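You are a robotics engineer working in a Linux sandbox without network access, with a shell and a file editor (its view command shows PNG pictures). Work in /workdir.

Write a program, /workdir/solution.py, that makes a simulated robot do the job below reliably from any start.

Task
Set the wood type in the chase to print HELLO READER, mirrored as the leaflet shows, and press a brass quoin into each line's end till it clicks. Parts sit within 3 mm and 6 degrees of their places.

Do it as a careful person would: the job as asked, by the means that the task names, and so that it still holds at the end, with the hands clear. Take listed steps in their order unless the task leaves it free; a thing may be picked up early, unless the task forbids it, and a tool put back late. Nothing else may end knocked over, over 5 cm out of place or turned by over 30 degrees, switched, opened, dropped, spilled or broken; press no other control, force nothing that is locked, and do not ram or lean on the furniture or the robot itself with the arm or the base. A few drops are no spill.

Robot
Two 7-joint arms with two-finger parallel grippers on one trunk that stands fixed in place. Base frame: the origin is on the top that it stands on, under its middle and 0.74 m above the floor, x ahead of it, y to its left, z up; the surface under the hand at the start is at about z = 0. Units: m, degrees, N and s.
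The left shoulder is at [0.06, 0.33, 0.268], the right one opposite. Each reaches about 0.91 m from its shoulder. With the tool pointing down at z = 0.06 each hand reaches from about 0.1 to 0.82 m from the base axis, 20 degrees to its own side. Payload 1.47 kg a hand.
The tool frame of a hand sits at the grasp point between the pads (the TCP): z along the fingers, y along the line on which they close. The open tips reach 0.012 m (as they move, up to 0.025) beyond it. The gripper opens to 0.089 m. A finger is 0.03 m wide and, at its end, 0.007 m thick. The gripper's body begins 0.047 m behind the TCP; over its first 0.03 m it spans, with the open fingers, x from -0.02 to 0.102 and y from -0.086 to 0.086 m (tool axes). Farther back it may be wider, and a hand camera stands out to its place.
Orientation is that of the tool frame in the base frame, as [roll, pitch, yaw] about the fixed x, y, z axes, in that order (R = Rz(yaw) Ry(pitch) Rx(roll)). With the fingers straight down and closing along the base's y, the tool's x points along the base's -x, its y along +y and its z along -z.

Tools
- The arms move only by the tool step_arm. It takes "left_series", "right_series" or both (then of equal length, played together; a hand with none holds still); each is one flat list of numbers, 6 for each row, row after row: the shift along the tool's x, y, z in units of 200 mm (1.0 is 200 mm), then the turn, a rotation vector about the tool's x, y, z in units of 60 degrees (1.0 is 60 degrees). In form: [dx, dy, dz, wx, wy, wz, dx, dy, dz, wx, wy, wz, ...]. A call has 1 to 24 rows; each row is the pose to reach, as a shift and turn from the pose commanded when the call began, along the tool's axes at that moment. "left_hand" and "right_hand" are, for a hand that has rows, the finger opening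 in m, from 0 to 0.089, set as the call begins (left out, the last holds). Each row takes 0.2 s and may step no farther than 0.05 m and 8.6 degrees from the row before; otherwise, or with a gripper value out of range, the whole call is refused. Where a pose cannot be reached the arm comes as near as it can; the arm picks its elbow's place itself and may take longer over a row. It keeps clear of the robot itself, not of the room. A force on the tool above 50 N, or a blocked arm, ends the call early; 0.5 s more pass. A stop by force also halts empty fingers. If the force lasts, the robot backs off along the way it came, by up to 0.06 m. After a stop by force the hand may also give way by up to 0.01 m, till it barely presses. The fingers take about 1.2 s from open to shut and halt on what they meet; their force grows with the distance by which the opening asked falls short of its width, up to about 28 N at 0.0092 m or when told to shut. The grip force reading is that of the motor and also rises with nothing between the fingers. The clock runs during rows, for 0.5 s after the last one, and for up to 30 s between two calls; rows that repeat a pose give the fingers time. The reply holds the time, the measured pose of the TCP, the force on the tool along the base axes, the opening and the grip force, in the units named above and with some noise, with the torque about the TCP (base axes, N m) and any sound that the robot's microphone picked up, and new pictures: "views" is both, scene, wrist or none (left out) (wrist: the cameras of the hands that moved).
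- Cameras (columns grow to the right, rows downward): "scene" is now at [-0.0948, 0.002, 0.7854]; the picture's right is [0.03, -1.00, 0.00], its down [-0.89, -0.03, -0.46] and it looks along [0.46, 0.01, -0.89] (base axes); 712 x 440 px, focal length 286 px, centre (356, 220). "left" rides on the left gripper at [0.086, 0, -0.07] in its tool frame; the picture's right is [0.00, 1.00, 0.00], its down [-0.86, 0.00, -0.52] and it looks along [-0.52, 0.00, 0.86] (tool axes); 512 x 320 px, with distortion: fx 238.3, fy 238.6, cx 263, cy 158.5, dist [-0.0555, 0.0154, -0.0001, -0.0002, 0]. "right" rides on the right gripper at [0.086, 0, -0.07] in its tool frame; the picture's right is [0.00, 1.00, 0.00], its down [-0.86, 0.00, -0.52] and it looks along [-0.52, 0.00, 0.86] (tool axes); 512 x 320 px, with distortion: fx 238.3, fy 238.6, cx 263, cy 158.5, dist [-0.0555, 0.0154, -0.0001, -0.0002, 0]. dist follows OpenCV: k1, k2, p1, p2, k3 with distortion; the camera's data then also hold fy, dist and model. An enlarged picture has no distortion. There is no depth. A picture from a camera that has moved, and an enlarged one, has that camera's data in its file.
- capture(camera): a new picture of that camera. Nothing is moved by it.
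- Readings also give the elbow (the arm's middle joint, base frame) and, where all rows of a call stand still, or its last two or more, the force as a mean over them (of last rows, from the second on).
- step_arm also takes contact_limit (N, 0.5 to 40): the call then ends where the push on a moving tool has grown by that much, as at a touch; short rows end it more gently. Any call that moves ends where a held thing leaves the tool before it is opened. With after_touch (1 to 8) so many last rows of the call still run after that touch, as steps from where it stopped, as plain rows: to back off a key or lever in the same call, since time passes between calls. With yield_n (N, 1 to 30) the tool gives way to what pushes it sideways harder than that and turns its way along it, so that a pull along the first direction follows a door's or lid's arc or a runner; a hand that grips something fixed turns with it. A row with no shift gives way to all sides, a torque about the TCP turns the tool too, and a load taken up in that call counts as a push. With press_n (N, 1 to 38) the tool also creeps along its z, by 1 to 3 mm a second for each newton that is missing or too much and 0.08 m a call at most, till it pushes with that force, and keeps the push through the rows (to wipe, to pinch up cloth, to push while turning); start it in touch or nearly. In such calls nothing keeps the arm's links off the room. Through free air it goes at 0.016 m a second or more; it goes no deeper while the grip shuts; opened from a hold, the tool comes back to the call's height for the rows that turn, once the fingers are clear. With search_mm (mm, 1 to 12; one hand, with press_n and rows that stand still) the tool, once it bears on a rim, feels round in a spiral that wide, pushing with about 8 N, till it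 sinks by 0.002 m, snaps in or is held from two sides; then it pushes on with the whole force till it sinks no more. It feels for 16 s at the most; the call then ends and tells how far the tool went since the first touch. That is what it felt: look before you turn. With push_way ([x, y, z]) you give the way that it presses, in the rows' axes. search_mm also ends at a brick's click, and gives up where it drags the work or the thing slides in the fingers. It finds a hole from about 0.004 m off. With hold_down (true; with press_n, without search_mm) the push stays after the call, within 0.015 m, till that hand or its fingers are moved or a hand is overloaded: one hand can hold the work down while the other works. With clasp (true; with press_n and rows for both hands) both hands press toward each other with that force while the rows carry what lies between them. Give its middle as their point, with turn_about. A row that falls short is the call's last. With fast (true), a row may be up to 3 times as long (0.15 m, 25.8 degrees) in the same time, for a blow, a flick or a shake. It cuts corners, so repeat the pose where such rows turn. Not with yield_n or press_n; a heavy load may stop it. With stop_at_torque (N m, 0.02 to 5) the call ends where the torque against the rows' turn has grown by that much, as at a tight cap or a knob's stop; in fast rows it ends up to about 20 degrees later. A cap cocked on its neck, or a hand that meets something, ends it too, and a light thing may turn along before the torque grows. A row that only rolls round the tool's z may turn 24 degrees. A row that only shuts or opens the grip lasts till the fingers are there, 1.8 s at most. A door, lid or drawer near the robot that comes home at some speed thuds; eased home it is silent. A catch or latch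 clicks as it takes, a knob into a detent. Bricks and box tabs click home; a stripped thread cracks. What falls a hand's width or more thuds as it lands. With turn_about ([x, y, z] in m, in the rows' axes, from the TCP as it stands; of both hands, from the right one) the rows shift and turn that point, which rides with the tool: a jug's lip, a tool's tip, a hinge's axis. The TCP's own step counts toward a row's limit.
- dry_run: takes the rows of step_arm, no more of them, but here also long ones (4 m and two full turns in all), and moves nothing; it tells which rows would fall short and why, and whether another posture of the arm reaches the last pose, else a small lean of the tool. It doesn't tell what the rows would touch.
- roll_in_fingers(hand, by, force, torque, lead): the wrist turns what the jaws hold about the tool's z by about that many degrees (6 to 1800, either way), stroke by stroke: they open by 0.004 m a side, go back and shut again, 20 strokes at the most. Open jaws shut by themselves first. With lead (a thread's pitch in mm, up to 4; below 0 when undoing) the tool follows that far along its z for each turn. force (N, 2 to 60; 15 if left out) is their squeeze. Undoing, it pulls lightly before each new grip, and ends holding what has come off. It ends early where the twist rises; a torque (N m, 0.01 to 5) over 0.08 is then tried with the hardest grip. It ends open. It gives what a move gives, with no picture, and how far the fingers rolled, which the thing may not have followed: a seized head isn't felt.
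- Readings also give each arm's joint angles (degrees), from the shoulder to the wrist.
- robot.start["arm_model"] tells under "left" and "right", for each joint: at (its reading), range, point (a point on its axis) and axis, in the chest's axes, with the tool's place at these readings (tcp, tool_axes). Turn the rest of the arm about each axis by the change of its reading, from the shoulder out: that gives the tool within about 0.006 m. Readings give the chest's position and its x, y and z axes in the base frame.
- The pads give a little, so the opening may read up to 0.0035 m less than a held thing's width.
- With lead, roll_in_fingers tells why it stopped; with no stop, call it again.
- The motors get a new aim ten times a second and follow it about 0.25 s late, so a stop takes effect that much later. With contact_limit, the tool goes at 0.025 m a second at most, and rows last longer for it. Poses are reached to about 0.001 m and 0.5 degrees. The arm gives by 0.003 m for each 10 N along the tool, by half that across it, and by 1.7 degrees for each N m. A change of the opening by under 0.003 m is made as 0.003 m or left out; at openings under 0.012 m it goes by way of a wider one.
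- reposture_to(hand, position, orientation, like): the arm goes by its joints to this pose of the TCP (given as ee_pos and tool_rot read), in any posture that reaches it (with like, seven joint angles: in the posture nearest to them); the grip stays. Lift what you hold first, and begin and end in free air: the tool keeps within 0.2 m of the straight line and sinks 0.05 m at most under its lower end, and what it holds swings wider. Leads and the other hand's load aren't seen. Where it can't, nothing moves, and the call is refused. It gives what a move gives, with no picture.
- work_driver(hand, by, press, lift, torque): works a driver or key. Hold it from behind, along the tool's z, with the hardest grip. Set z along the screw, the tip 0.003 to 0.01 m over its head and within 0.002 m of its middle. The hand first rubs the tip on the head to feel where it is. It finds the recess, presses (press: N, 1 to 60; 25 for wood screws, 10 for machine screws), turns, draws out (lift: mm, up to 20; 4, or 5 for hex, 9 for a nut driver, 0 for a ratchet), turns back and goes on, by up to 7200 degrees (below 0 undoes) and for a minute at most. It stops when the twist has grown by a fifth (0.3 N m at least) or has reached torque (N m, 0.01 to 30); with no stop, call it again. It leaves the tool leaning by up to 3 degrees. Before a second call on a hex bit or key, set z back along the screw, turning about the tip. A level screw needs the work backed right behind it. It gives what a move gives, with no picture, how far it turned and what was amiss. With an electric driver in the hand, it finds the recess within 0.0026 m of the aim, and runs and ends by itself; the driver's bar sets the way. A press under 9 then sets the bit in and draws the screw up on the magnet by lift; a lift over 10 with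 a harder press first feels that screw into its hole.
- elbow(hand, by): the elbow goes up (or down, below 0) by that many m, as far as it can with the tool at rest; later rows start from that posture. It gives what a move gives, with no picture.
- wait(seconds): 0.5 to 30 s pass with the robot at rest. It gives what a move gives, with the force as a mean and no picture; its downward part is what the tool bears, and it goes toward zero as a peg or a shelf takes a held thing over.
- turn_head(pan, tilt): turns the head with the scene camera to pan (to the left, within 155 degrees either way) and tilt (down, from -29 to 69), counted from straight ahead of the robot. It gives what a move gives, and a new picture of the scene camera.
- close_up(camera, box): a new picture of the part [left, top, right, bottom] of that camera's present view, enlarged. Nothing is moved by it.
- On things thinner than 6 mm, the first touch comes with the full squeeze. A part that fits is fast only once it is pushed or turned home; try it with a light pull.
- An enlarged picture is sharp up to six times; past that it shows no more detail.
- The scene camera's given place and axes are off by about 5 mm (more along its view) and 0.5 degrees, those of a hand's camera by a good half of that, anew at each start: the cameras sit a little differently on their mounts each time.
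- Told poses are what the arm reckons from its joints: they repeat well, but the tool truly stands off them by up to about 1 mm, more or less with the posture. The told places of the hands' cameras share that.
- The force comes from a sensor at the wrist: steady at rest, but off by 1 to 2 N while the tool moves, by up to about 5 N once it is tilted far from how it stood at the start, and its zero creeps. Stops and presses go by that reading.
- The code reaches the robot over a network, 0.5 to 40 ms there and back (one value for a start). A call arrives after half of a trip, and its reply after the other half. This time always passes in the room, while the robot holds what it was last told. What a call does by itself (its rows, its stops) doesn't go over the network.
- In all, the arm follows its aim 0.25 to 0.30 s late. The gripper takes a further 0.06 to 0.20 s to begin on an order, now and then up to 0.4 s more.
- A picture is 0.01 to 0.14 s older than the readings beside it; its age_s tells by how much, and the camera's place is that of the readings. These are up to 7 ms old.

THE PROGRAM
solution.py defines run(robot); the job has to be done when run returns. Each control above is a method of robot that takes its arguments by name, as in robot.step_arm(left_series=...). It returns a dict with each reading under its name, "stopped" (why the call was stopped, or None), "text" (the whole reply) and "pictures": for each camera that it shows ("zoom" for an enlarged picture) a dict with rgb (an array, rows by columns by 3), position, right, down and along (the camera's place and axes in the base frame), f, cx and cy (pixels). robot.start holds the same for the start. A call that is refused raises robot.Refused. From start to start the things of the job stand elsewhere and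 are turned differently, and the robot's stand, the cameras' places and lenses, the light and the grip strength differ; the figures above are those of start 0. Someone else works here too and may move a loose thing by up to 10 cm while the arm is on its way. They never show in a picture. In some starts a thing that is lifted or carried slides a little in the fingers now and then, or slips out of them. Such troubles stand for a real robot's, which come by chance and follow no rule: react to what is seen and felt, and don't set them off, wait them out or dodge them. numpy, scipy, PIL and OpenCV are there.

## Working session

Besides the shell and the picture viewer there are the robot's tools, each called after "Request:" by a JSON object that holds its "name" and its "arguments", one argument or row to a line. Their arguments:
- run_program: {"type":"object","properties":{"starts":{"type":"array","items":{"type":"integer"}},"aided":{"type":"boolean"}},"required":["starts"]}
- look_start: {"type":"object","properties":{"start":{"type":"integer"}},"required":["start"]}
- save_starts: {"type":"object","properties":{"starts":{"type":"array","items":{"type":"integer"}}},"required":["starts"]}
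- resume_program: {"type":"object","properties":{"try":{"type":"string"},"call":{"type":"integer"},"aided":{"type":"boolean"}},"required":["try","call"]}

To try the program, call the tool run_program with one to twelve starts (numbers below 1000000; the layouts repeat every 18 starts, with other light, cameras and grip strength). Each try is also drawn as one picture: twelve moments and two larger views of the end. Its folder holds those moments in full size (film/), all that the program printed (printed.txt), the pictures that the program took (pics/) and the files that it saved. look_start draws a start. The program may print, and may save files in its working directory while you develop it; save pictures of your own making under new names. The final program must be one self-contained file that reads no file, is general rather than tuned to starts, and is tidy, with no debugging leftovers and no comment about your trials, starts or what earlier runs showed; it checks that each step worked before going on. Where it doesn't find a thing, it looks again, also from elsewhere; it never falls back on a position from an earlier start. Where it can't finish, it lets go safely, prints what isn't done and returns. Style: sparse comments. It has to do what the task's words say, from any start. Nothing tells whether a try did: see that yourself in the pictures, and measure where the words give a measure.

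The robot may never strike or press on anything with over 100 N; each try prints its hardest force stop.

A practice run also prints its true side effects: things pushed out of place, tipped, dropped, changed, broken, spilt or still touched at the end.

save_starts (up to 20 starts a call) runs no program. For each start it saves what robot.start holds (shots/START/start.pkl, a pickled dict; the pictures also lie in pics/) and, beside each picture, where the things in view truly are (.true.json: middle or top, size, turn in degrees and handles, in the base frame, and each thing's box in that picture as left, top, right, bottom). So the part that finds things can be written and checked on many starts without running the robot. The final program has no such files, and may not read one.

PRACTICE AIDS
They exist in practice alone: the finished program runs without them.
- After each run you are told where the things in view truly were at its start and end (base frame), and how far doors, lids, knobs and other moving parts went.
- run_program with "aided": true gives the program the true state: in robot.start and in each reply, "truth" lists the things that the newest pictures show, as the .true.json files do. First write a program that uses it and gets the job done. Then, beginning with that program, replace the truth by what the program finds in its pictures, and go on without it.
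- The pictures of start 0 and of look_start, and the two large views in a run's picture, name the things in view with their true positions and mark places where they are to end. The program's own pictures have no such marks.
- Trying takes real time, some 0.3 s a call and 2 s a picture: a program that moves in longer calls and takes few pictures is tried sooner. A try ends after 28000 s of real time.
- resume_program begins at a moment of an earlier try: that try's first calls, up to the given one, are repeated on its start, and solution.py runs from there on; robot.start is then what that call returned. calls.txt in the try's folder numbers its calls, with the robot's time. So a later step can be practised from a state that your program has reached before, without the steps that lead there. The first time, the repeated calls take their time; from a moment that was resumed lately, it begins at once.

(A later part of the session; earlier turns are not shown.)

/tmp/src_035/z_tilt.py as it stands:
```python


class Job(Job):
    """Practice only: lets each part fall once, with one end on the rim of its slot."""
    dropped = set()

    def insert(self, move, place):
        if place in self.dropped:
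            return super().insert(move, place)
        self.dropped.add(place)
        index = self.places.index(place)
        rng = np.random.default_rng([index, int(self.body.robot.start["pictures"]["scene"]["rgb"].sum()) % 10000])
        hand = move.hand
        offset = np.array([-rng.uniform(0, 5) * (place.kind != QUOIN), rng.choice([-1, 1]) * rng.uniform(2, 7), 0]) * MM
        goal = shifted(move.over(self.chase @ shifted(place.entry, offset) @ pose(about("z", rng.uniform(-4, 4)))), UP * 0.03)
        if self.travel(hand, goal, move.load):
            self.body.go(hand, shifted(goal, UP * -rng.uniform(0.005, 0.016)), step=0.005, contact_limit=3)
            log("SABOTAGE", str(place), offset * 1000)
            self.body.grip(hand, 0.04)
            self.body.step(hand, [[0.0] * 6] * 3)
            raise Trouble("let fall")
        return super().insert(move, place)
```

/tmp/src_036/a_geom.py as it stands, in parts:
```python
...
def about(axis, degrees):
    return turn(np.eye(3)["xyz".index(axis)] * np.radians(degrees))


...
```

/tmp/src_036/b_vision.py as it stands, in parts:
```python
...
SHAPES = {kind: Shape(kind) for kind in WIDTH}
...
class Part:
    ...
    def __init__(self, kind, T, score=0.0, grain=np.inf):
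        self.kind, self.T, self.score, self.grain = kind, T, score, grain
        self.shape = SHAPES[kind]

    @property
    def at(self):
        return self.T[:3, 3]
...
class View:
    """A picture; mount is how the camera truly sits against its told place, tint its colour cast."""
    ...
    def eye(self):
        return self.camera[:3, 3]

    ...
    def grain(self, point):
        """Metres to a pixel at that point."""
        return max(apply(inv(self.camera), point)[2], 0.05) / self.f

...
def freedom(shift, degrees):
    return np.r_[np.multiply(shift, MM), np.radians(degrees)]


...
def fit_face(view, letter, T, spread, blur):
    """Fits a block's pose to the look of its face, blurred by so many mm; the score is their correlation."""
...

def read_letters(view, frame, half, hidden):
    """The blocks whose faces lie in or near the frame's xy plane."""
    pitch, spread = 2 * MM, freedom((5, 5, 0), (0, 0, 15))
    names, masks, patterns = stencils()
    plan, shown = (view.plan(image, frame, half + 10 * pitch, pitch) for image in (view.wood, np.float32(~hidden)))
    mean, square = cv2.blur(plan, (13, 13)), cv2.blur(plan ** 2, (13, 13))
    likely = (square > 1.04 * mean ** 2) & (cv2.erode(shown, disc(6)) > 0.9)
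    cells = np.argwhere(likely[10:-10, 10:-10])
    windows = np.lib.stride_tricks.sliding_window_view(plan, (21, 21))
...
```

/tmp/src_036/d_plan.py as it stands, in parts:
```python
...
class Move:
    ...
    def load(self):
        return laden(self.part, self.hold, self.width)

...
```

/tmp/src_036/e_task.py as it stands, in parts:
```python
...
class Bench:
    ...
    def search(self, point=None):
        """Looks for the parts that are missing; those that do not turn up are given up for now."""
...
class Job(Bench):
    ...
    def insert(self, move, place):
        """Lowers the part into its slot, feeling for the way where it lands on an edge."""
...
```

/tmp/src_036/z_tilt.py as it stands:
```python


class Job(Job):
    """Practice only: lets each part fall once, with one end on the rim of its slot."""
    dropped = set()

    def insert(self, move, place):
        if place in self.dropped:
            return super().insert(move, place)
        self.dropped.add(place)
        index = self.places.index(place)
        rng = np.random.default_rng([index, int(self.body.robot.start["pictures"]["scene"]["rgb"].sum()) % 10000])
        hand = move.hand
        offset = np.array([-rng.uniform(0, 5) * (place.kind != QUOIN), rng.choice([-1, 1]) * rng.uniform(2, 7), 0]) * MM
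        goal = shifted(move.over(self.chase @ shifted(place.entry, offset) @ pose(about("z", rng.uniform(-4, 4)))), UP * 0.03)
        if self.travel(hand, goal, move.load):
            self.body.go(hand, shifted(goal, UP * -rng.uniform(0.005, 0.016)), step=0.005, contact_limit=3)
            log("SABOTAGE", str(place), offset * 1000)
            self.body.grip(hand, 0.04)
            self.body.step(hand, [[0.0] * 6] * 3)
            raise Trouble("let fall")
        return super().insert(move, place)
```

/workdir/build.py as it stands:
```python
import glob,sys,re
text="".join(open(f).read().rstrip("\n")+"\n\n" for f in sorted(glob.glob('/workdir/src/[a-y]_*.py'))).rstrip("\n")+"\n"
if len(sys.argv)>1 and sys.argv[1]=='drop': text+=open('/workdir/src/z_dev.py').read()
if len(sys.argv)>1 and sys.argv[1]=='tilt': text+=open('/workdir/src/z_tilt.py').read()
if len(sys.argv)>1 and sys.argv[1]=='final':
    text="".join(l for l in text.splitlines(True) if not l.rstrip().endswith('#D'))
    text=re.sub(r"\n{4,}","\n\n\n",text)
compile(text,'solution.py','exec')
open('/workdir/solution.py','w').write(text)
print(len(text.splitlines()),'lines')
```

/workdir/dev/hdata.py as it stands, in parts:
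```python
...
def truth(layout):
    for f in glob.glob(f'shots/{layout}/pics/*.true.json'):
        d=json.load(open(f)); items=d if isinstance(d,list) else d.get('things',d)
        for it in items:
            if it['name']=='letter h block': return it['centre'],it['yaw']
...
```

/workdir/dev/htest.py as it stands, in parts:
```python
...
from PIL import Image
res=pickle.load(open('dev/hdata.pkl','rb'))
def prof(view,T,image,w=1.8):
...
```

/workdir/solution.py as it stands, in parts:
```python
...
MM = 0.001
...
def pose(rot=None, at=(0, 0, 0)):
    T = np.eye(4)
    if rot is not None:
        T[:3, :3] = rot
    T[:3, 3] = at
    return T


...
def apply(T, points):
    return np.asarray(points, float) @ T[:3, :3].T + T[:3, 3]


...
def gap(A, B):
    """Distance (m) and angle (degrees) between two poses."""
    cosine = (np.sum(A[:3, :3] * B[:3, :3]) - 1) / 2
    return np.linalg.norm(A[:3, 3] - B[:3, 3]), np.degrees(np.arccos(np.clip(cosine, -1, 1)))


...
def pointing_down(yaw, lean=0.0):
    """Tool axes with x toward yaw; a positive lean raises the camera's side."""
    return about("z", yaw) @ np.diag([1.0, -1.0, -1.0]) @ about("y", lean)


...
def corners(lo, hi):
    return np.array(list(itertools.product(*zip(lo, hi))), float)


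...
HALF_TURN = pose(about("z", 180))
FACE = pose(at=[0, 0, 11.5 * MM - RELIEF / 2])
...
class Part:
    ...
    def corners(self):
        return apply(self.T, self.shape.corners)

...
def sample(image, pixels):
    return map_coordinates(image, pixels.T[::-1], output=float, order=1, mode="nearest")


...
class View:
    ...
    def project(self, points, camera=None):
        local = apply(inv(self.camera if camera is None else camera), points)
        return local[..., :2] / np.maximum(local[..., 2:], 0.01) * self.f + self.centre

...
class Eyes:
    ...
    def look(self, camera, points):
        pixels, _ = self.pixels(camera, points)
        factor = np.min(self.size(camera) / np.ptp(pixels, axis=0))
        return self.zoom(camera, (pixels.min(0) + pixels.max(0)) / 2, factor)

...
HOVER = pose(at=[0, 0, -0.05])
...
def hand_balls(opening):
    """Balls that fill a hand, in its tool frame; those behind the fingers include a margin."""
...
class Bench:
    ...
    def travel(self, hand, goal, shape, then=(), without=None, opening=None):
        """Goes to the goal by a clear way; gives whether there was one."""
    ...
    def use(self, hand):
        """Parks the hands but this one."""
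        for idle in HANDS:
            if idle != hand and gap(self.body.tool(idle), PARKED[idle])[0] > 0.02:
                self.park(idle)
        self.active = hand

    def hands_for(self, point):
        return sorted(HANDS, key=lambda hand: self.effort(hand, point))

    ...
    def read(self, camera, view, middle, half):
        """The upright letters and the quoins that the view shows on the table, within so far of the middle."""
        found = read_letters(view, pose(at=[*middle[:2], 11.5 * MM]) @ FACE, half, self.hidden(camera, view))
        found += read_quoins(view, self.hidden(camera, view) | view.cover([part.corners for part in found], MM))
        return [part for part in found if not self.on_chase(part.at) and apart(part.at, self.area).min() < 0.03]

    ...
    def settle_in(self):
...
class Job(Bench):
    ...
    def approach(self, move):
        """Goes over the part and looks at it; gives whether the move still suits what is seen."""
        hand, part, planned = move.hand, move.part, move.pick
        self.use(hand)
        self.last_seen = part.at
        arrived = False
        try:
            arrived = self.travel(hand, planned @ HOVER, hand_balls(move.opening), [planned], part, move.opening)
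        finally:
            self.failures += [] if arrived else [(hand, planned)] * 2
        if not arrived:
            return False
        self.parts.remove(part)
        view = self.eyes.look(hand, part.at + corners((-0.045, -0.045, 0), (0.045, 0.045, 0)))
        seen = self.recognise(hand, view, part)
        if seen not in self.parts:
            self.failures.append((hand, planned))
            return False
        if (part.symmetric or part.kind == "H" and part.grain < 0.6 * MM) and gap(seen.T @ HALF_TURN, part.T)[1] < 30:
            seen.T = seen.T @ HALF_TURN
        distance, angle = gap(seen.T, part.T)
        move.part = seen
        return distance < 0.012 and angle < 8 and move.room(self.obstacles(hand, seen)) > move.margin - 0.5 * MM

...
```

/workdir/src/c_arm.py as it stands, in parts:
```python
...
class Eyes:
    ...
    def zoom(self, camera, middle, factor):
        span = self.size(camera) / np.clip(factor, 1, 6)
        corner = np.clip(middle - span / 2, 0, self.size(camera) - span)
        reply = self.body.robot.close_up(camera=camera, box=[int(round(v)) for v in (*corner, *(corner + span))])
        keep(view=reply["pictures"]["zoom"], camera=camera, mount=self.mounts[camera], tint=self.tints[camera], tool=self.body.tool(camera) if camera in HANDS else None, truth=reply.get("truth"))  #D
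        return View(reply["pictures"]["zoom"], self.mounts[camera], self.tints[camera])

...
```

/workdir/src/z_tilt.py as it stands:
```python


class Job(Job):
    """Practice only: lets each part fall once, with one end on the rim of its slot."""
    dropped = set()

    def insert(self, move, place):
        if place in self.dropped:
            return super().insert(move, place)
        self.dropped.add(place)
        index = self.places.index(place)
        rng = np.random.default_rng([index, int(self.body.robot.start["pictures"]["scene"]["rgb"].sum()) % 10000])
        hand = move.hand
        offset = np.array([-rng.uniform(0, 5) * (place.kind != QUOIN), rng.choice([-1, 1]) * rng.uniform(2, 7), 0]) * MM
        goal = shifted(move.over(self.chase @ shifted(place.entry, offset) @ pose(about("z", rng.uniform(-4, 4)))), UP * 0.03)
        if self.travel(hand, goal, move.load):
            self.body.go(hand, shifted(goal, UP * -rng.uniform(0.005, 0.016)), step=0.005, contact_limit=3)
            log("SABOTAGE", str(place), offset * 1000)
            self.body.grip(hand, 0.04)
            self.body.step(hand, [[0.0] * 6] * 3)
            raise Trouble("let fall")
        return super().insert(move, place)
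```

View /workdir/dev/hcheck2.png

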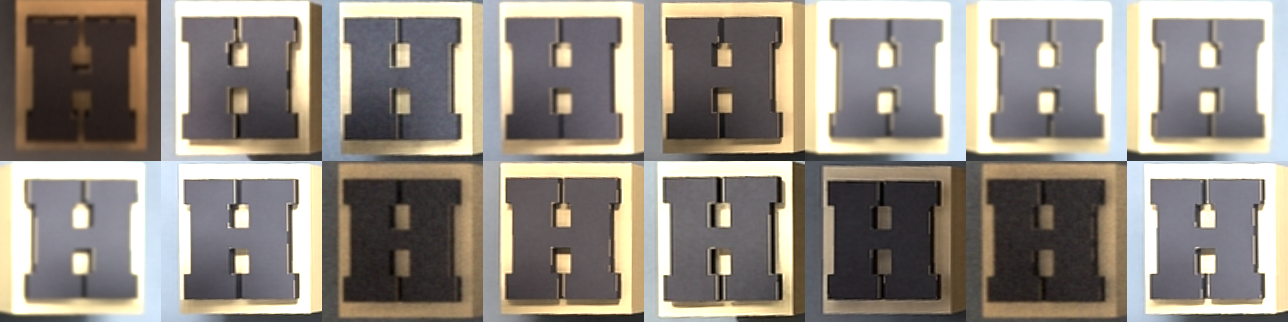

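```bash
cd /workdir && python build.py final && cat >> solution.py <<'E'


def run(robot):
    job = Job(robot)
    job.settle_in()
    part = next(p for p in job.parts if p.kind == "H")
    for hand in job.hands_for(part.at)[:1]:
        for yaw in (0, 180):
            hover = part.T @ pose(pointing_down(yaw), [-0.005, 0, 0.025]) @ HOVER
            job.use(hand)
            if job.travel(hand, hover, hand_balls(0.042), opening=0.042):
                job.eyes.look(hand, part.at + corners((-0.022, -0.022, 0.011), (0.022, 0.022, 0.011)))
E
python -c "import ast;ast.parse(open('/workdir/solution.py').read())"
```

```text
2015 lines
```

Request:
{"name": "run_program", "arguments": {
  "starts": [4014,4015,4016,4017,4018,4019,4020,4021,4022,4023,4024,4025]
}}

```text
start 4014: the program ran to its end; ended at 89 s after 57 calls; force stops 0; side effects: none; picture: runs/037_start4014/film.png
truly, at the start (base frame, m): letter h block middle [0.407, 0.181, 0.012], turned -142.0 degrees; letter e block middle [0.352, -0.245, 0.012], turned 98.0 degrees; letter l block middle [0.298, 0.385, 0.012], turned 156.0 degrees; letter l block middle [0.206, -0.12, 0.012], turned 155.0 degrees; letter o block middle [0.162, 0.282, 0.012], turned -114.0 degrees; letter r block middle [0.355, -0.302, 0.012], turned 122.0 degrees; letter e block middle [0.444, 0.013, 0.012], turned 42.0 degrees; letter a block middle [0.18, -0.042, 0.012], turned -135.0 degrees; letter d block middle [0.178, 0.1, 0.012], turned 46.0 degrees; letter e block middle [0.368, -0.145, 0.012], turned -106.0 degrees; letter r block middle [0.233, 0.12, 0.012], turned 54.0 degrees; brass quoin middle [0.432, 0.068, 0.008], turned -172.0 degrees; brass quoin middle [0.302, -0.145, 0.008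], turned -95.0 degrees; teal pen blank middle [0.407, -0.42, 0.087], turned -90.0 degrees; pink pen blank middle [0.407, -0.48, 0.087], turned -90.0 degrees; pen end knob middle [0.307, -0.361, 0.016], turned -90.0 degrees
truly, at the end (base frame, m): letter h block middle [0.407, 0.181, 0.012], turned -142.0 degrees; letter e block middle [0.352, -0.245, 0.012], turned 98.0 degrees; letter l block middle [0.298, 0.385, 0.012], turned 156.0 degrees; letter l block middle [0.206, -0.12, 0.012], turned 155.0 degrees; letter o block middle [0.162, 0.282, 0.012], turned -114.0 degrees; letter r block middle [0.355, -0.302, 0.012], turned 122.0 degrees; letter e block middle [0.444, 0.013, 0.012], turned 42.0 degrees; letter a block middle [0.18, -0.042, 0.012], turned -135.0 degrees; letter d block middle [0.178, 0.1, 0.012], turned 46.0 degrees; letter e block middle [0.368, -0.145, 0.012], turned -106.0 degrees; letter r block middle [0.233, 0.12, 0.012], turned 54.0 degrees; brass quoin middle [0.432, 0.068, 0.008], turned -172.0 degrees; brass quoin middle [0.302, -0.145, 0.008], turned -95.0 degrees; letter p block middle [0.387, 0.245, 0.012], turned -89.0 degrees; letter b block middle [0.253, 0.185, 0.012], turned -90.0 degrees; type leaflet middle [0.588, -0.02, 0.133], turned -92.0 degrees

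start 4015: the program ran to its end; ended at 84 s after 56 calls; force stops 0; side effects: none; picture: runs/037_start4015/film.png
truly, at the start (base frame, m): letter h block middle [0.375, 0.18, 0.012], turned 11.0 degrees; letter e block middle [0.387, -0.162, 0.012], turned -20.0 degrees; letter l block middle [0.181, 0.113, 0.012], turned 163.0 degrees; letter l block middle [0.297, -0.133, 0.012], turned 106.0 degrees; letter o block middle [0.441, -0.034, 0.012], turned -35.0 degrees; letter r block middle [0.144, -0.13, 0.012], turned -40.0 degrees; letter e block middle [0.194, 0.206, 0.012], turned -72.0 degrees; letter a block middle [0.389, -0.272, 0.012], turned 169.0 degrees; letter d block middle [0.458, 0.187, 0.012], turned -99.0 degrees; letter e block middle [0.175, 0.002, 0.012], turned -151.0 degrees; letter r block middle [0.468, 0.111, 0.012], turned -150.0 degrees; brass quoin middle [0.169, 0.056, 0.008], turned 155.0 degrees; brass quoin middle [0.228, -0.025, 0.008], turned -85.0 degrees; letter p block middle [0.387, 0.245, 0.012], turned -89.0 degrees; letter b block middle [0.253, 0.185, 0.012], turned -90.0 degrees; type leaflet middle [0.632, 0.025, 0.133], turned -90.0 degrees
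truly, at the end (base frame, m): letter h block middle [0.375, 0.18, 0.012], turned 11.0 degrees; letter e block middle [0.387, -0.162, 0.012], turned -20.0 degrees; letter l block middle [0.181, 0.113, 0.012], turned 163.0 degrees; letter l block middle [0.297, -0.133, 0.012], turned 106.0 degrees; letter o block middle [0.441, -0.034, 0.012], turned -35.0 degrees; letter r block middle [0.144, -0.13, 0.012], turned -40.0 degrees; letter e block middle [0.194, 0.206, 0.012], turned -72.0 degrees; letter a block middle [0.389, -0.272, 0.012], turned 169.0 degrees; letter d block middle [0.458, 0.187, 0.012], turned -99.0 degrees; letter e block middle [0.175, 0.002, 0.012], turned -151.0 degrees; letter r block middle [0.468, 0.111, 0.012], turned -150.0 degrees; brass quoin middle [0.169, 0.056, 0.008], turned 155.0 degrees; brass quoin middle [0.228, -0.025, 0.008], turned -85.0 degrees; letter p block middle [0.387, 0.245, 0.012], turned -89.0 degrees; letter b block middle [0.253, 0.185, 0.012], turned -90.0 degrees; type leaflet middle [0.632, 0.025, 0.133], turned -90.0 degrees

start 4016: the program ran to its end; ended at 101 s after 67 calls; force stops 0; side effects: none; picture: runs/037_start4016/film.png
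truly, at the start (base frame, m): letter h block middle [0.135, -0.208, 0.012], turned -54.0 degrees; letter e block middle [0.372, -0.072, 0.012], turned 10.0 degrees; letter l block middle [0.409, -0.031, 0.012], turned -44.0 degrees; letter l block middle [0.309, -0.373, 0.012], turned 179.0 degrees; letter o block middle [0.186, 0.002, 0.012], turned 122.0 degrees; letter r block middle [0.449, -0.108, 0.012], turned 171.0 degrees; letter e block middle [0.065, 0.134, 0.012], turned -154.0 degrees; letter a block middle [0.331, -0.456, 0.012], turned 26.0 degrees; letter d block middle [0.241, 0.089, 0.012], turned 41.0 degrees; letter e block middle [0.39, -0.287, 0.012], turned 171.0 degrees; letter r block middle [0.21, -0.231, 0.012], turned -10.0 degrees; brass quoin middle [0.358, 0.007, 0.008], turned 69.0 degrees; brass quoin middle [0.221, -0.334, 0.008], turned 144.0 degrees; type leaflet middle [0.519, 0.047, 0.133], turned -45.0 degrees; blue ball bead middle [0.509, -0.426, 0.016], turned -45.0 degrees; letter f block middle [0.437, -0.362, 0.012], turned -50.0 degrees
truly, at the end (base frame, m): letter h block middle [0.135, -0.208, 0.012], turned -54.0 degrees; letter e block middle [0.372, -0.072, 0.012], turned 10.0 degrees; letter l block middle [0.409, -0.031, 0.012], turned -44.0 degrees; letter l block middle [0.309, -0.373, 0.012], turned 179.0 degrees; letter o block middle [0.186, 0.002, 0.012], turned 122.0 degrees; letter r block middle [0.449, -0.108, 0.012], turned 171.0 degrees; letter e block middle [0.065, 0.134, 0.012], turned -154.0 degrees; letter a block middle [0.331, -0.456, 0.012], turned 26.0 degrees; letter d block middle [0.241, 0.089, 0.012], turned 41.0 degrees; letter e block middle [0.39, -0.287, 0.012], turned 171.0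 degrees; letter r block middle [0.21, -0.231, 0.012], turned -10.0 degrees; brass quoin middle [0.358, 0.007, 0.008], turned 69.0 degrees; brass quoin middle [0.221, -0.334, 0.008], turned 144.0 degrees; letter b block middle [0.119, -0.044, 0.012], turned -45.0 degrees; letter p block middle [0.171, 0.093, 0.012], turned -44.0 degrees; letter f block middle [0.437, -0.362, 0.012], turned -50.0 degrees

start 4017: the program ran to its end; ended at 99 s after 65 calls; force stops 0; side effects: none; picture: runs/037_start4017/film.png
truly, at the start (base frame, m): letter h block middle [0.114, 0.108, 0.012], turned -53.0 degrees; letter e block middle [0.215, -0.281, 0.012], turned 158.0 degrees; letter l block middle [0.368, -0.039, 0.012], turned 100.0 degrees; letter l block middle [0.281, -0.419, 0.012], turned -161.0 degrees; letter o block middle [0.006, -0.147, 0.012], turned -109.0 degrees; letter r block middle [0.243, -0.232, 0.012], turned 103.0 degrees; letter e block middle [0.3, 0.038, 0.012], turned -175.0 degrees; letter a block middle [0.272, -0.294, 0.012], turned -128.0 degrees; letter d block middle [0.251, 0.141, 0.012], turned 73.0 degrees; letter e block middle [0.494, -0.174, 0.012], turned -88.0 degrees; letter r block middle [0.24, -0.045, 0.012], turned -88.0 degrees; brass quoin middle [0.426, -0.31, 0.008], turned 47.0 degrees; brass quoin middle [0.593, -0.348, 0.008], turned -106.0 degrees; type leaflet middle [0.632, -0.082, 0.133], turned -45.0 degrees; letter f block middle [0.508, -0.433, 0.012], turned -50.0 degrees; blue ball bead middle [0.58, -0.497, 0.016], turned -45.0 degrees
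truly, at the end (base frame, m): letter h block middle [0.114, 0.108, 0.012], turned -53.0 degrees; letter e block middle [0.215, -0.281, 0.012], turned 158.0 degrees; letter l block middle [0.368, -0.039, 0.012], turned 100.0 degrees; letter l block middle [0.281, -0.419, 0.012], turned -161.0 degrees; letter o block middle [0.006, -0.147, 0.012], turned -109.0 degrees; letter r block middle [0.243, -0.232, 0.012], turned 103.0 degrees; letter e block middle [0.3, 0.038, 0.012], turned -175.0 degrees; letter a block middle [0.272, -0.294, 0.012], turned -128.0 degrees; letter d block middle [0.251, 0.141, 0.012], turned 73.0 degrees; letter e block middle [0.494, -0.174, 0.012], turned -88.0 degrees; letter r block middle [0.24, -0.045, 0.012], turned -88.0 degrees; brass quoin middle [0.426, -0.31, 0.008], turned 47.0 degrees; brass quoin middle [0.593, -0.348, 0.008], turned -106.0 degrees; letter p block middle [0.242, 0.023, 0.012], turned -44.0 degrees; letter b block middle [0.189, -0.115, 0.012], turned -45.0 degrees

start 4018: the program ran to its end; ended at 87 s after 55 calls; force stops 0; side effects: none; picture: runs/037_start4018/film.png
truly, at the start (base frame, m): letter h block middle [0.441, 0.027, 0.012], turned -64.0 degrees; letter e block middle [0.278, -0.157, 0.012], turned -126.0 degrees; letter l block middle [0.353, 0.165, 0.012], turned 128.0 degrees; letter l block middle [0.214, 0.06, 0.012], turned -24.0 degrees; letter o block middle [0.301, 0.274, 0.012], turned -140.0 degrees; letter r block middle [0.381, -0.152, 0.012], turned 164.0 degrees; letter e block middle [0.454, 0.134, 0.012], turned -49.0 degrees; letter a block middle [0.46, -0.2, 0.012], turned 137.0 degrees; letter d block middle [0.125, 0.111, 0.012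], turned 58.0 degrees; letter e block middle [0.467, -0.035, 0.012], turned -168.0 degrees; letter r block middle [0.232, 0.001, 0.012], turned -2.0 degrees; brass quoin middle [0.041, -0.116, 0.008], turned -92.0 degrees; brass quoin middle [0.116, -0.034, 0.008], turned 126.0 degrees; type leaflet middle [0.612, 0.102, 0.133], turned -90.0 degrees; letter p block middle [0.387, 0.245, 0.012], turned -89.0 degrees; letter b block middle [0.253, 0.185, 0.012], turned -90.0 degrees
truly, at the end (base frame, m): letter h block middle [0.441, 0.027, 0.012], turned -64.0 degrees; letter e block middle [0.278, -0.157, 0.012], turned -126.0 degrees; letter l block middle [0.353, 0.165, 0.012], turned 128.0 degrees; letter l block middle [0.214, 0.06, 0.012], turned -24.0 degrees; letter o block middle [0.301, 0.274, 0.012], turned -140.0 degrees; letter r block middle [0.381, -0.152, 0.012], turned 164.0 degrees; letter e block middle [0.454, 0.134, 0.012], turned -49.0 degrees; letter a block middle [0.46, -0.2, 0.012], turned 137.0 degrees; letter d block middle [0.125, 0.111, 0.012], turned 58.0 degrees; letter e block middle [0.467, -0.035, 0.012], turned -168.0 degrees; letter r block middle [0.232, 0.001, 0.012], turned -2.0 degrees; brass quoin middle [0.041, -0.116, 0.008], turned -92.0 degrees; brass quoin middle [0.116, -0.034, 0.008], turned 126.0 degrees; type leaflet middle [0.612, 0.102, 0.133], turned -90.0 degrees; letter p block middle [0.387, 0.245, 0.012], turned -89.0 degrees; letter b block middle [0.253, 0.185, 0.012], turned -90.0 degrees

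start 4019: the program ran to its end; ended at 86 s after 56 calls; force stops 0; side effects: none; picture: runs/037_start4019/film.png
truly, at the start (base frame, m): letter h block middle [0.211, 0.126, 0.012], turned 70.0 degrees; letter e block middle [0.389, -0.143, 0.012], turned -140.0 degrees; letter l block middle [0.43, -0.02, 0.012], turned 140.0 degrees; letter l block middle [0.213, -0.151, 0.012], turned -83.0 degrees; letter o block middle [0.192, 0.262, 0.012], turned -48.0 degrees; letter r block middle [0.209, 0.04, 0.012], turned -70.0 degrees; letter e block middle [0.397, 0.35, 0.012], turned -151.0 degrees; letter a block middle [0.472, -0.19, 0.012], turned 152.0 degrees; letter d block middle [0.301, 0.205, 0.012], turned -167.0 degrees; letter e block middle [0.419, -0.222, 0.012], turned -77.0 degrees; letter r block middle [0.416, 0.143, 0.012], turned 172.0 degrees; brass quoin middle [0.43, 0.042, 0.008], turned 170.0 degrees; brass quoin middle [0.339, -0.194, 0.008], turned 72.0 degrees; type leaflet middle [0.593, 0.112, 0.133], turned -91.0 degrees; letter p block middle [0.387, 0.245, 0.012], turned -89.0 degrees; letter f block middle [0.253, -0.265, 0.012], turned -95.0 degrees
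truly, at the end (base frame, m): letter h block middle [0.211, 0.126, 0.012], turned 70.0 degrees; letter e block middle [0.389, -0.143, 0.012], turned -140.0 degrees; letter l block middle [0.43, -0.02, 0.012], turned 140.0 degrees; letter l block middle [0.213, -0.151, 0.012], turned -83.0 degrees; letter o block middle [0.192, 0.262, 0.012], turned -48.0 degrees; letter r block middle [0.209, 0.04, 0.012], turned -70.0 degrees; letter e block middle [0.397, 0.35, 0.012], turned -151.0 degrees; letter a block middle [0.472, -0.19, 0.012], turned 152.0 degrees; letter d block middle [0.301, 0.205, 0.012], turned -167.0 degrees; letter e block middle [0.419, -0.222, 0.012], turned -77.0 degrees; letter r block middle [0.416, 0.143, 0.012], turned 172.0 degrees; brass quoin middle [0.43, 0.042, 0.008], turned 170.0 degrees; brass quoin middle [0.339, -0.194, 0.008], turned 72.0 degrees; letter b block middle [0.253, 0.185, 0.012], turned -90.0 degrees; letter p block middle [0.387, 0.245, 0.012], turned -89.0 degrees; type leaflet middle [0.593, 0.112, 0.133], turned -91.0 degrees

start 4020: the program ran to its end; ended at 83 s after 53 calls; force stops 0; side effects: none; picture: runs/037_start4020/film.png
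truly, at the start (base frame, m): letter h block middle [0.189, 0.282, 0.012], turned -63.0 degrees; letter e block middle [0.451, 0.073, 0.012], turned 44.0 degrees; letter l block middle [0.189, 0.097, 0.012], turned 155.0 degrees; letter l block middle [0.112, 0.109, 0.012], turned 170.0 degrees; letter o block middle [0.408, 0.137, 0.012], turned 102.0 degrees; letter r block middle [0.185, 0.219, 0.012], turned 75.0 degrees; letter e block middle [0.531, 0.386, 0.012], turned -59.0 degrees; letter a block middle [0.199, -0.072, 0.012], turned -19.0 degrees; letter d block middle [0.377, 0.492, 0.012], turned -176.0 degrees; letter e block middle [0.33, -0.137, 0.012], turned 117.0 degrees; letter r block middle [0.429, 0.204, 0.012], turned -67.0 degrees; brass quoin middle [0.404, -0.05, 0.008], turned 79.0 degrees; brass quoin middle [0.486, 0.132, 0.008], turned -25.0 degrees; type leaflet middle [0.628, 0.115, 0.133], turned -91.0 degrees; letter p block middle [0.387, 0.345, 0.012], turned -89.0 degrees; letter b block middle [0.253, 0.285, 0.012], turned -90.0 degrees
truly, at the end (base frame, m): letter h block middle [0.189, 0.282, 0.012], turned -63.0 degrees; letter e block middle [0.451, 0.073, 0.012], turned 44.0 degrees; letter l block middle [0.189, 0.097, 0.012], turned 155.0 degrees; letter l block middle [0.112, 0.109, 0.012], turned 170.0 degrees; letter o block middle [0.408, 0.137, 0.012], turned 102.0 degrees; letter r block middle [0.185, 0.219, 0.012], turned 75.0 degrees; letter e block middle [0.531, 0.386, 0.012], turned -59.0 degrees; letter a block middle [0.199, -0.072, 0.012], turned -19.0 degrees; letter d block middle [0.377, 0.492, 0.012], turned -176.0 degrees; letter e block middle [0.33, -0.137, 0.012], turned 117.0 degrees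; letter r block middle [0.429, 0.204, 0.012], turned -67.0 degrees; brass quoin middle [0.404, -0.05, 0.008], turned 79.0 degrees; brass quoin middle [0.486, 0.132, 0.008], turned -25.0 degrees

start 4021: the program ran to its end; ended at 81 s after 54 calls; force stops 0; side effects: none; picture: runs/037_start4021/film.png
truly, at the start (base frame, m): letter h block middle [0.422, 0.142, 0.012], turned -28.0 degrees; letter e block middle [0.352, -0.172, 0.012], turned -7.0 degrees; letter l block middle [0.177, 0.073, 0.012], turned -92.0 degrees; letter l block middle [0.486, -0.197, 0.012], turned -102.0 degrees; letter o block middle [0.325, 0.171, 0.012], turned 9.0 degrees; letter r block middle [0.4, -0.079, 0.012], turned -139.0 degrees; letter e block middle [0.336, 0.262, 0.012], turned -144.0 degrees; letter a block middle [0.42, 0.045, 0.012], turned -140.0 degrees; letter d block middle [0.316, 0.359, 0.012], turned -65.0 degrees; letter e block middle [0.397, -0.245, 0.012], turned 59.0 degrees; letter r block middle [0.152, 0.331, 0.012], turned 84.0 degrees; brass quoin middle [0.102, -0.051, 0.008], turned 52.0 degrees; brass quoin middle [0.546, -0.218, 0.008], turned 145.0 degrees; type leaflet middle [0.571, 0.11, 0.133], turned -88.0 degrees; teal pen blank middle [0.407, -0.42, 0.087], turned -90.0 degrees; letter f block middle [0.253, -0.265, 0.012], turned -95.0 degrees
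truly, at the end (base frame, m): letter h block middle [0.432, 0.197, 0.012], turned -28.0 degrees; letter e block middle [0.352, -0.172, 0.012], turned -7.0 degrees; letter l block middle [0.177, 0.073, 0.012], turned -92.0 degrees; letter l block middle [0.486, -0.197, 0.012], turned -102.0 degrees; letter o block middle [0.325, 0.171, 0.012], turned 9.0 degrees; letter r block middle [0.4, -0.079, 0.012], turned -139.0 degrees; letter e block middle [0.336, 0.262, 0.012], turned -144.0 degrees; letter a block middle [0.42, 0.045, 0.012], turned -140.0 degrees; letter d block middle [0.316, 0.359, 0.012], turned -65.0 degrees; letter e block middle [0.397, -0.245, 0.012], turned 59.0 degrees; letter r block middle [0.152, 0.331, 0.012], turned 84.0 degrees; brass quoin middle [0.102, -0.051, 0.008], turned 52.0 degrees; brass quoin middle [0.546, -0.218, 0.008], turned 145.0 degrees; letter p block middle [0.387, 0.245, 0.012], turned -89.0 degrees; type leaflet middle [0.571, 0.11, 0.133], turned -88.0 degrees; letter b block middle [0.253, 0.185, 0.012], turned -90.0 degrees

start 4022: the program ran to its end; ended at 88 s after 59 calls; force stops 0; side effects: none; picture: runs/037_start4022/film.png
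truly, at the start (base frame, m): letter h block middle [0.384, 0.253, 0.012], turned -94.0 degrees; letter e block middle [0.318, 0.224, 0.012], turned 162.0 degrees; letter l block middle [0.219, 0.105, 0.012], turned 152.0 degrees; letter l block middle [0.328, -0.202, 0.012], turned 101.0 degrees; letter o block middle [0.188, 0.048, 0.012], turned -150.0 degrees; letter r block middle [0.125, 0.046, 0.012], turned 22.0 degrees; letter e block middle [0.093, 0.226, 0.012], turned -55.0 degrees; letter a block middle [0.432, -0.039, 0.012], turned -106.0 degrees; letter d block middle [0.454, 0.031, 0.012], turned -126.0 degrees; letter e block middle [0.455, -0.263, 0.012], turned -177.0 degrees; letter r block middle [0.16, 0.133, 0.012], turned 115.0 degrees; brass quoin middle [0.211, -0.112, 0.008], turned -19.0 degrees; brass quoin middle [0.298, -0.122, 0.008], turned -44.0 degrees; letter p block middle [0.387, 0.295, 0.012], turned -89.0 degrees; teal pen blank middle [0.407, -0.37, 0.087], turned -90.0 degrees; type leaflet middle [0.602, -0.003, 0.133], turned -92.0 degrees
truly, at the end (base frame, m): letter h block middle [0.384, 0.253, 0.012], turned -94.0 degrees; letter e block middle [0.318, 0.224, 0.012], turned 162.0 degrees; letter l block middle [0.219, 0.105, 0.012], turned 152.0 degrees; letter l block middle [0.328, -0.202, 0.012], turned 101.0 degrees; letter o block middle [0.188, 0.048, 0.012], turned -150.0 degrees; letter r block middle [0.125, 0.046, 0.012], turned 22.0 degrees; letter e block middle [0.093, 0.226, 0.012], turned -55.0 degrees; letter a block middle [0.432, -0.039, 0.012], turned -106.0 degrees; letter d block middle [0.454, 0.031, 0.012], turned -126.0 degrees; letter e block middle [0.455, -0.263, 0.012], turned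 -177.0 degrees; letter r block middle [0.16, 0.133, 0.012], turned 115.0 degrees; brass quoin middle [0.211, -0.112, 0.008], turned -19.0 degrees; brass quoin middle [0.298, -0.122, 0.008], turned -44.0 degrees; letter p block middle [0.387, 0.295, 0.012], turned -89.0 degrees; letter b block middle [0.253, 0.235, 0.012], turned -90.0 degrees; type leaflet middle [0.602, -0.003, 0.133], turned -92.0 degrees

start 4023: the program ran to its end; ended at 93 s after 58 calls; force stops 0; side effects: none; picture: runs/037_start4023/film.png
truly, at the start (base frame, m): letter h block middle [0.358, 0.193, 0.012], turned -89.0 degrees; letter e block middle [0.434, -0.059, 0.012], turned -139.0 degrees; letter l block middle [0.201, 0.168, 0.012], turned -28.0 degrees; letter l block middle [0.454, -0.152, 0.012], turned 115.0 degrees; letter o block middle [0.154, 0.042, 0.012], turned -105.0 degrees; letter r block middle [0.399, -0.225, 0.012], turned 104.0 degrees; letter e block middle [0.453, 0.334, 0.012], turned -97.0 degrees; letter a block middle [0.444, 0.02, 0.012], turned 2.0 degrees; letter d block middle [0.296, 0.344, 0.012], turned 86.0 degrees; letter e block middle [0.153, -0.03, 0.012], turned 101.0 degrees; letter r block middle [0.115, 0.252, 0.012], turned 156.0 degrees; brass quoin middle [0.335, -0.128, 0.008], turned -4.0 degrees; brass quoin middle [0.177, -0.137, 0.008], turned 166.0 degrees; type leaflet middle [0.615, -0.043, 0.133], turned -95.0 degrees; letter p block middle [0.387, 0.245, 0.012], turned -89.0 degrees; letter b block middle [0.253, 0.185, 0.012], turned -90.0 degrees
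truly, at the end (base frame, m): letter h block middle [0.358, 0.193, 0.012], turned -89.0 degrees; letter e block middle [0.434, -0.059, 0.012], turned -139.0 degrees; letter l block middle [0.201, 0.168, 0.012], turned -28.0 degrees; letter l block middle [0.454, -0.152, 0.012], turned 115.0 degrees; letter o block middle [0.154, 0.042, 0.012], turned -105.0 degrees; letter r block middle [0.399, -0.225, 0.012], turned 104.0 degrees; letter e block middle [0.453, 0.334, 0.012], turned -97.0 degrees; letter a block middle [0.444, 0.02, 0.012], turned 2.0 degrees; letter d block middle [0.296, 0.344, 0.012], turned 86.0 degrees; letter e block middle [0.153, -0.03, 0.012], turned 101.0 degrees; letter r block middle [0.115, 0.252, 0.012], turned 156.0 degrees; brass quoin middle [0.335, -0.128, 0.008], turned -4.0 degrees; brass quoin middle [0.177, -0.137, 0.008], turned 166.0 degrees; letter p block middle [0.387, 0.245, 0.012], turned -89.0 degrees; letter b block middle [0.253, 0.185, 0.012], turned -90.0 degrees; type leaflet middle [0.615, -0.043, 0.133], turned -95.0 degrees

start 4024: the program ran to its end; ended at 88 s after 57 calls; force stops 0; side effects: none; picture: runs/037_start4024/film.png
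truly, at the start (base frame, m): letter h block middle [0.163, 0.137, 0.012], turned 31.0 degrees; letter e block middle [0.436, -0.198, 0.012], turned 7.0 degrees; letter l block middle [0.341, 0.25, 0.012], turned -178.0 degrees; letter l block middle [0.346, -0.17, 0.012], turned 6.0 degrees; letter o block middle [0.223, -0.047, 0.012], turned 133.0 degrees; letter r block middle [0.44, -0.126, 0.012], turned 49.0 degrees; letter e block middle [0.188, 0.066, 0.012], turned -116.0 degrees; letter a block middle [0.363, 0.194, 0.012], turned 126.0 degrees; letter d block middle [0.421, 0.12, 0.012], turned 76.0 degrees; letter e block middle [0.199, -0.104, 0.012], turned -83.0 degrees; letter r block middle [0.194, 0.232, 0.012], turned -4.0 degrees; brass quoin middle [0.193, 0.004, 0.008], turned 69.0 degrees; brass quoin middle [0.413, -0.07, 0.008], turned -16.0 degrees; teal pen blank middle [0.407, -0.42, 0.087], turned -90.0 degrees; pink pen blank middle [0.407, -0.48, 0.087], turned -90.0 degrees; pen end knob middle [0.307, -0.361, 0.016], turned -90.0 degrees
truly, at the end (base frame, m): letter h block middle [0.163, 0.137, 0.012], turned 31.0 degrees; letter e block middle [0.436, -0.198, 0.012], turned 7.0 degrees; letter l block middle [0.341, 0.25, 0.012], turned -178.0 degrees; letter l block middle [0.346, -0.17, 0.012], turned 6.0 degrees; letter o block middle [0.223, -0.047, 0.012], turned 133.0 degrees; letter r block middle [0.44, -0.126, 0.012], turned 49.0 degrees; letter e block middle [0.188, 0.066, 0.012], turned -116.0 degrees; letter a block middle [0.363, 0.194, 0.012], turned 126.0 degrees; letter d block middle [0.421, 0.12, 0.012], turned 76.0 degrees; letter e block middle [0.199, -0.104, 0.012], turned -83.0 degrees; letter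 r block middle [0.194, 0.232, 0.012], turned -4.0 degrees; brass quoin middle [0.193, 0.004, 0.008], turned 69.0 degrees; brass quoin middle [0.413, -0.07, 0.008], turned -16.0 degrees; letter b block middle [0.253, 0.185, 0.012], turned -90.0 degrees; letter p block middle [0.387, 0.245, 0.012], turned -89.0 degrees; letter f block middle [0.253, -0.265, 0.012], turned -95.0 degrees

start 4025: the program ran to its end; ended at 97 s after 67 calls; force stops 0; side effects: none; picture: runs/037_start4025/film.png
truly, at the start (base frame, m): letter h block middle [0.269, 0.055, 0.012], turned -132.0 degrees; letter e block middle [0.159, -0.15, 0.012], turned 2.0 degrees; letter l block middle [0.387, -0.229, 0.012], turned 124.0 degrees; letter l block middle [0.506, -0.279, 0.012], turned 157.0 degrees; letter r block middle [0.596, -0.204, 0.012], turned 90.0 degrees; letter e block middle [0.357, 0.005, 0.012], turned 121.0 degrees; letter a block middle [0.201, -0.342, 0.012], turned 130.0 degrees; letter d block middle [0.188, 0.042, 0.012], turned -177.0 degrees; letter e block middle [0.194, -0.211, 0.012], turned 125.0 degrees; letter r block middle [0.086, -0.13, 0.012], turned 107.0 degrees; brass quoin middle [0.465, -0.128, 0.008], turned -74.0 degrees; brass quoin middle [0.356, -0.324, 0.008], turned 104.0 degrees; type leaflet middle [0.565, 0.041, 0.133], turned -44.0 degrees; letter f block middle [0.437, -0.362, 0.012], turned -50.0 degrees; blue ball bead middle [0.509, -0.426, 0.016], turned -45.0 degrees; pen end knob middle [0.543, -0.392, 0.016], turned -45.0 degrees
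truly, at the end (base frame, m): letter h block middle [0.269, 0.055, 0.012], turned -132.0 degrees; letter e block middle [0.159, -0.15, 0.012], turned 2.0 degrees; letter l block middle [0.387, -0.229, 0.012], turned 124.0 degrees; letter l block middle [0.506, -0.279, 0.012], turned 157.0 degrees; letter r block middle [0.596, -0.204, 0.012], turned 90.0 degrees; letter e block middle [0.357, 0.005, 0.012], turned 121.0 degrees; letter a block middle [0.201, -0.342, 0.012], turned 130.0 degrees; letter d block middle [0.188, 0.042, 0.012], turned -177.0 degrees; letter e block middle [0.194, -0.211, 0.012], turned 125.0 degrees; letter r block middle [0.086, -0.13, 0.012], turned 107.0 degrees; brass quoin middle [0.465, -0.128, 0.008], turned -74.0 degrees; brass quoin middle [0.356, -0.324, 0.008], turned 104.0 degrees; letter p block middle [0.171, 0.093, 0.012], turned -44.0 degrees; letter b block middle [0.119, -0.044, 0.012], turned -45.0 degrees; type leaflet middle [0.565, 0.041, 0.133], turned -44.0 degrees
```

```bash
cd /workdir && python build.py final && cat > dev/hdata2.py <<'E'
import sys; sys.path.insert(0,'/workdir/dev')
from hdata import *
out=[]
for run in sorted(glob.glob('runs/037_start*')):
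    s=int(re.search(r'start(\d+)',run).group(1)); (x,y,_),yaw=truth(s%18)
    T=S.pose(S.about('z',yaw),[x,y,0.0115])
    for j in sorted(glob.glob(run+'/pics/*zoom.json'))[-2:]:
        d=json.load(open(j)); d['rgb']=np.array(Image.open(j[:-4]+'png').convert('RGB'))
        v=S.View(d,np.eye(4),0.0); sp=S.freedom((5,5,0),(0,0,5))
        if v.grain(T[:3,3])>0.0003: continue
        p=S.fit_face(v,'H',S.fit_face(v,'H',T,sp,1.0).T,sp,0.45)
        if p.score>0.8: out.append((j,p.T,p.grain,p.score))
print(len(out),np.percentile([r[2] for r in out],[0,50,100]))
pickle.dump(out,open('dev/hdata2.pkl','wb'))
E
python dev/hdata2.py && sed -e 's/hdata.pkl/hdata2.pkl/' dev/htest.py > dev/htest2.py && python dev/htest2.py
```

```text
2015 lines
18 [0.00012246 0.00016845 0.0001794 ]
wrong [4 3 5 1 3 1 3 5 1 3 1]
min [-0.008 -0.084 -0.167 -0.002 -0.232 -0.329 -0.077 -0.145 -0.    -0.24  -0.331]
mean [0.003 0.056 0.049 0.071 0.039 0.359 0.061 0.052 0.069 0.051 0.357]
std [0.006 0.069 0.103 0.031 0.118 0.237 0.067 0.1   0.03  0.114 0.24 ]
[[-0.002 -0.084 -0.167 -0.002 -0.22   0.161 -0.077 -0.145 -0.    -0.188  0.116]
 [-0.003 -0.076 -0.143  0.051 -0.232 -0.329 -0.07  -0.14   0.046 -0.24  -0.331]
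 [ 0.004 -0.013 -0.053  0.034 -0.098  0.344 -0.003 -0.041  0.033 -0.045  0.35 ]
 [ 0.005  0.013 -0.     0.053  0.007  0.694  0.023 -0.001  0.05   0.017  0.683]
 [ 0.001  0.027 -0.013  0.076  0.031  0.179  0.036 -0.032  0.072  0.046  0.172]
 [ 0.014  0.035  0.005  0.063  0.03   0.336  0.044  0.003  0.063  0.044  0.339]
 [ 0.012  0.046  0.035  0.073  0.029  0.272  0.054  0.042  0.074  0.044  0.272]
 [ 0.002  0.055  0.067  0.069  0.062  0.48   0.056  0.072  0.066  0.087  0.494]]
```

View /workdir/dev/hcheck2.png

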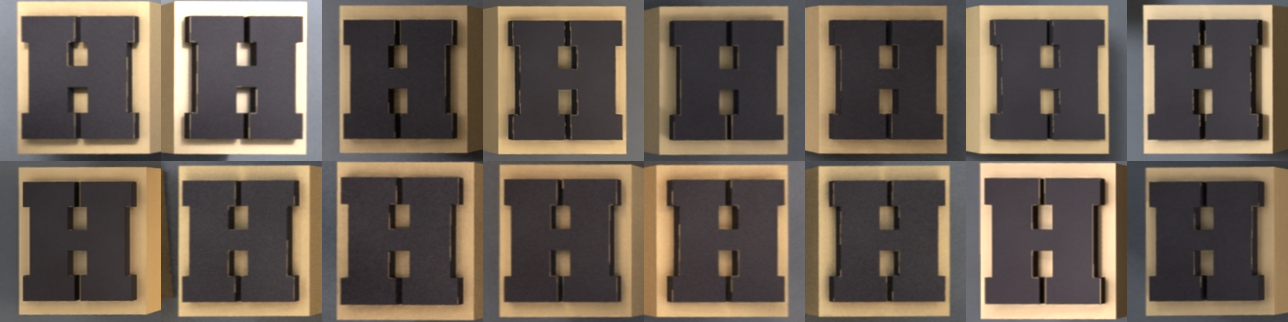

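```bash
cd /workdir && cat > dev/htest3.py <<'E'
import sys,json,pickle,itertools,numpy as np,cv2
sys.path.insert(0,'/workdir')
from solution import *
from PIL import Image
sets=[pickle.load(open(f'dev/hdata{k}.pkl','rb')) for k in ('','2')]
ys=np.arange(-9,9.01,0.1); xs=np.arange(-3,3.01,0.2)
data=[]
for k,res in enumerate(sets):
  for j,T,g,sc in res:
    d=json.load(open(j)); d['rgb']=np.array(Image.open(j[:-4]+'png').convert('RGB'))
    v=View(d,np.eye(4),0.0)
    for s,h in ((1,np.eye(4)),(-1,HALF_TURN)):
        p=fit_face(v,'H',T@h,freedom((5,5,0),(0,0,15)),0.45)
        pts=np.stack(np.meshgrid(xs,ys,[-0.75]),-1).reshape(-1,3)*MM
        px=v.project(apply(p.T@FACE,pts))
        data.append((k,s,np.stack([sample(v.rgb[...,c],px).reshape(len(ys),-1) for c in range(3)],-1),j))
pickle.dump(data,open('dev/hpatch.pkl','wb'))
E
python dev/htest3.py; cat > dev/htest4.py <<'E'
import pickle,itertools,numpy as np
data=pickle.load(open('dev/hpatch.pkl','rb'))
ys=np.arange(-9,9.01,0.1); xs=np.arange(-3,3.01,0.2)
chan={'rb':lambda I:I[...,0]-I[...,2],'warm':lambda I:(I[...,0]-I[...,2])/(I[...,0]+I[...,2]+24),'wood':lambda I:I@[1,1,-.6],'r':lambda I:I[...,0],'r1.3b':lambda I:I[...,0]-1.2*I[...,2],'rg2b':lambda I:I[...,0]+I[...,1]-2*I[...,2]}
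out=[]
for (cn,c),(lo,hi),top,mode in itertools.product(chan.items(),((0,1),(0,1.8),(0,2.6),(0.7,1.8),(0.7,2.6)),(7.2,7.8,8.5),('sum','norm','clip','max')):
    r=[]
    for k,s,I,j in data:
        W=c(I)[:,(abs(xs)>=lo)&(abs(xs)<=hi)]
        pr=W.max(1) if mode=='max' else W.mean(1)
        pr=pr-pr[abs(ys)<1].mean(); v=[]
        for m in ((ys>0)&(ys<top),(ys<0)&(ys>-top)):
            q=pr[m]
            if mode=='sum': v.append(q.sum())
            elif mode=='norm': v.append(np.clip(q/np.percentile(q,75),0,1).sum())
            else: v.append(np.clip((q/np.percentile(q,80)-.3)/.4,0,1).sum())
        r.append((k,s*(v[1]-v[0])/(v[0]+v[1])))
    r=np.array(r); a,b=r[r[:,0]==0,1],r[r[:,0]==1,1]
    out.append(((a<=0).sum()+2*(b<=0).sum(),-r[:,1].mean()/r[:,1].std(),cn,lo,hi,top,mode,(a<=0).sum(),(b<=0).sum(),round(a.mean()/a.std(),1),round(b.mean()/b.std(),1),round(b.min(),3)))
for o in sorted(out)[:14]: print(*o[2:])
E
python dev/htest4.py 2>/dev/null
```

```text
r1.3b 0.7 2.6 7.8 clip 3 0 1.8 2.0 0.025
r1.3b 0 1 7.2 clip 4 0 2.1 2.5 0.012
warm 0 1 7.8 norm 4 0 2.0 3.3 0.024
r1.3b 0.7 2.6 7.8 norm 4 0 1.9 2.4 0.019
warm 0 2.6 7.2 norm 4 0 1.8 2.2 0.021
warm 0 1.8 7.2 norm 4 0 1.8 2.5 0.018
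warm 0.7 2.6 7.2 norm 4 0 1.8 1.9 0.015
warm 0.7 1.8 7.2 norm 4 0 1.6 2.2 0.015
r1.3b 0 2.6 8.5 clip 5 0 2.0 2.3 0.003
r1.3b 0 2.6 7.8 norm 5 0 1.9 3.1 0.02
rg2b 0.7 2.6 7.2 norm 5 0 1.9 2.9 0.017
r1.3b 0 2.6 8.5 norm 5 0 1.8 2.9 0.02
warm 0 2.6 8.5 sum 5 0 1.9 2.8 0.03
rg2b 0.7 1.8 7.2 norm 5 0 1.8 3.0 0.016
```

```bash
cd /workdir && python - <<'E'
import re
p='src/b_vision.py'; s=open(p).read()
s=s.replace('''def read_letters(view, frame, half, hidden):''','''def right_way_up(view, T):
    """An H's pose, turned so that its shorter counter is the upper one."""
    face = fit_face(view, "H", T, freedom((2, 2, 0), (0, 0, 3)), 0.45).T @ FACE
    strip = np.stack(np.meshgrid(np.linspace(-1, 1, 11), np.linspace(0, 7.8, 79), [-0.75]), -1).reshape(-1, 3) * MM
    lengths = []
    for half in (np.eye(4), HALF_TURN):
        wood = sample(view.warmth, view.project(apply(face @ half, strip))).reshape(79, -1).mean(1)
        wood -= wood[:10].mean()
        lengths.append(np.clip(wood / max(np.percentile(wood, 75), 0.01), 0, 1).sum())
    return T if lengths[0] <= lengths[1] else T @ HALF_TURN


def read_letters(view, frame, half, hidden):''')
open(p,'w').write(s)
import glob
for p in glob.glob('src/[a-e]_*.py'):
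    s=open(p).read()
    s=s.replace('''        self.shape = SHAPES[kind]

    @property
    def at(self):''','''        self.shape, self.inspected = SHAPES[kind], False

    @property
    def at(self):''')
    s=s.replace('''        if (part.symmetric or part.kind == "H" and part.grain < 0.6 * MM) and gap(seen.T @ HALF_TURN, part.T)[1] < 30:
            seen.T = seen.T @ HALF_TURN
''','''        if part.kind == "H" and seen.upright and not part.inspected:
            seen.T = right_way_up(self.eyes.look(hand, apply(seen.T, seen.shape.corners * 1.2)), seen.T)
        elif (part.symmetric or part.kind == "H") and gap(seen.T @ HALF_TURN, part.T)[1] < 30:
            seen.T = seen.T @ HALF_TURN
        seen.inspected = seen.upright
''')
    open(p,'w').write(s)
E
python build.py && grep -n "inspected" solution.py && cat > dev/htest5.py <<'E'
import sys,json,pickle,numpy as np
sys.path.insert(0,'/workdir')
from solution import *
from PIL import Image
for k in ('','2'):
    bad=n=0
    for j,T,g,sc in pickle.load(open(f'dev/hdata{k}.pkl','rb')):
        d=json.load(open(j)); d['rgb']=np.array(Image.open(j[:-4]+'png').convert('RGB'))
        v=View(d,np.eye(4),0.0)
        for h in (np.eye(4),HALF_TURN):
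            n+=1; bad+=gap(right_way_up(v,T@h),T)[1]>90
    print(k,bad,n)
E
cd dev && sed -i "s#dev/hdata#/workdir/dev/hdata#; s#open(j)#open('/workdir/'+j)#; s#Image.open(j#Image.open('/workdir/'+j#" htest5.py && python htest5.py
```

```text
2079 lines
252:        self.shape, self.inspected = SHAPES[kind], False
1827:        if part.kind == "H" and seen.upright and not part.inspected:
1831:        seen.inspected = seen.upright
 8 192
2 0 36
```

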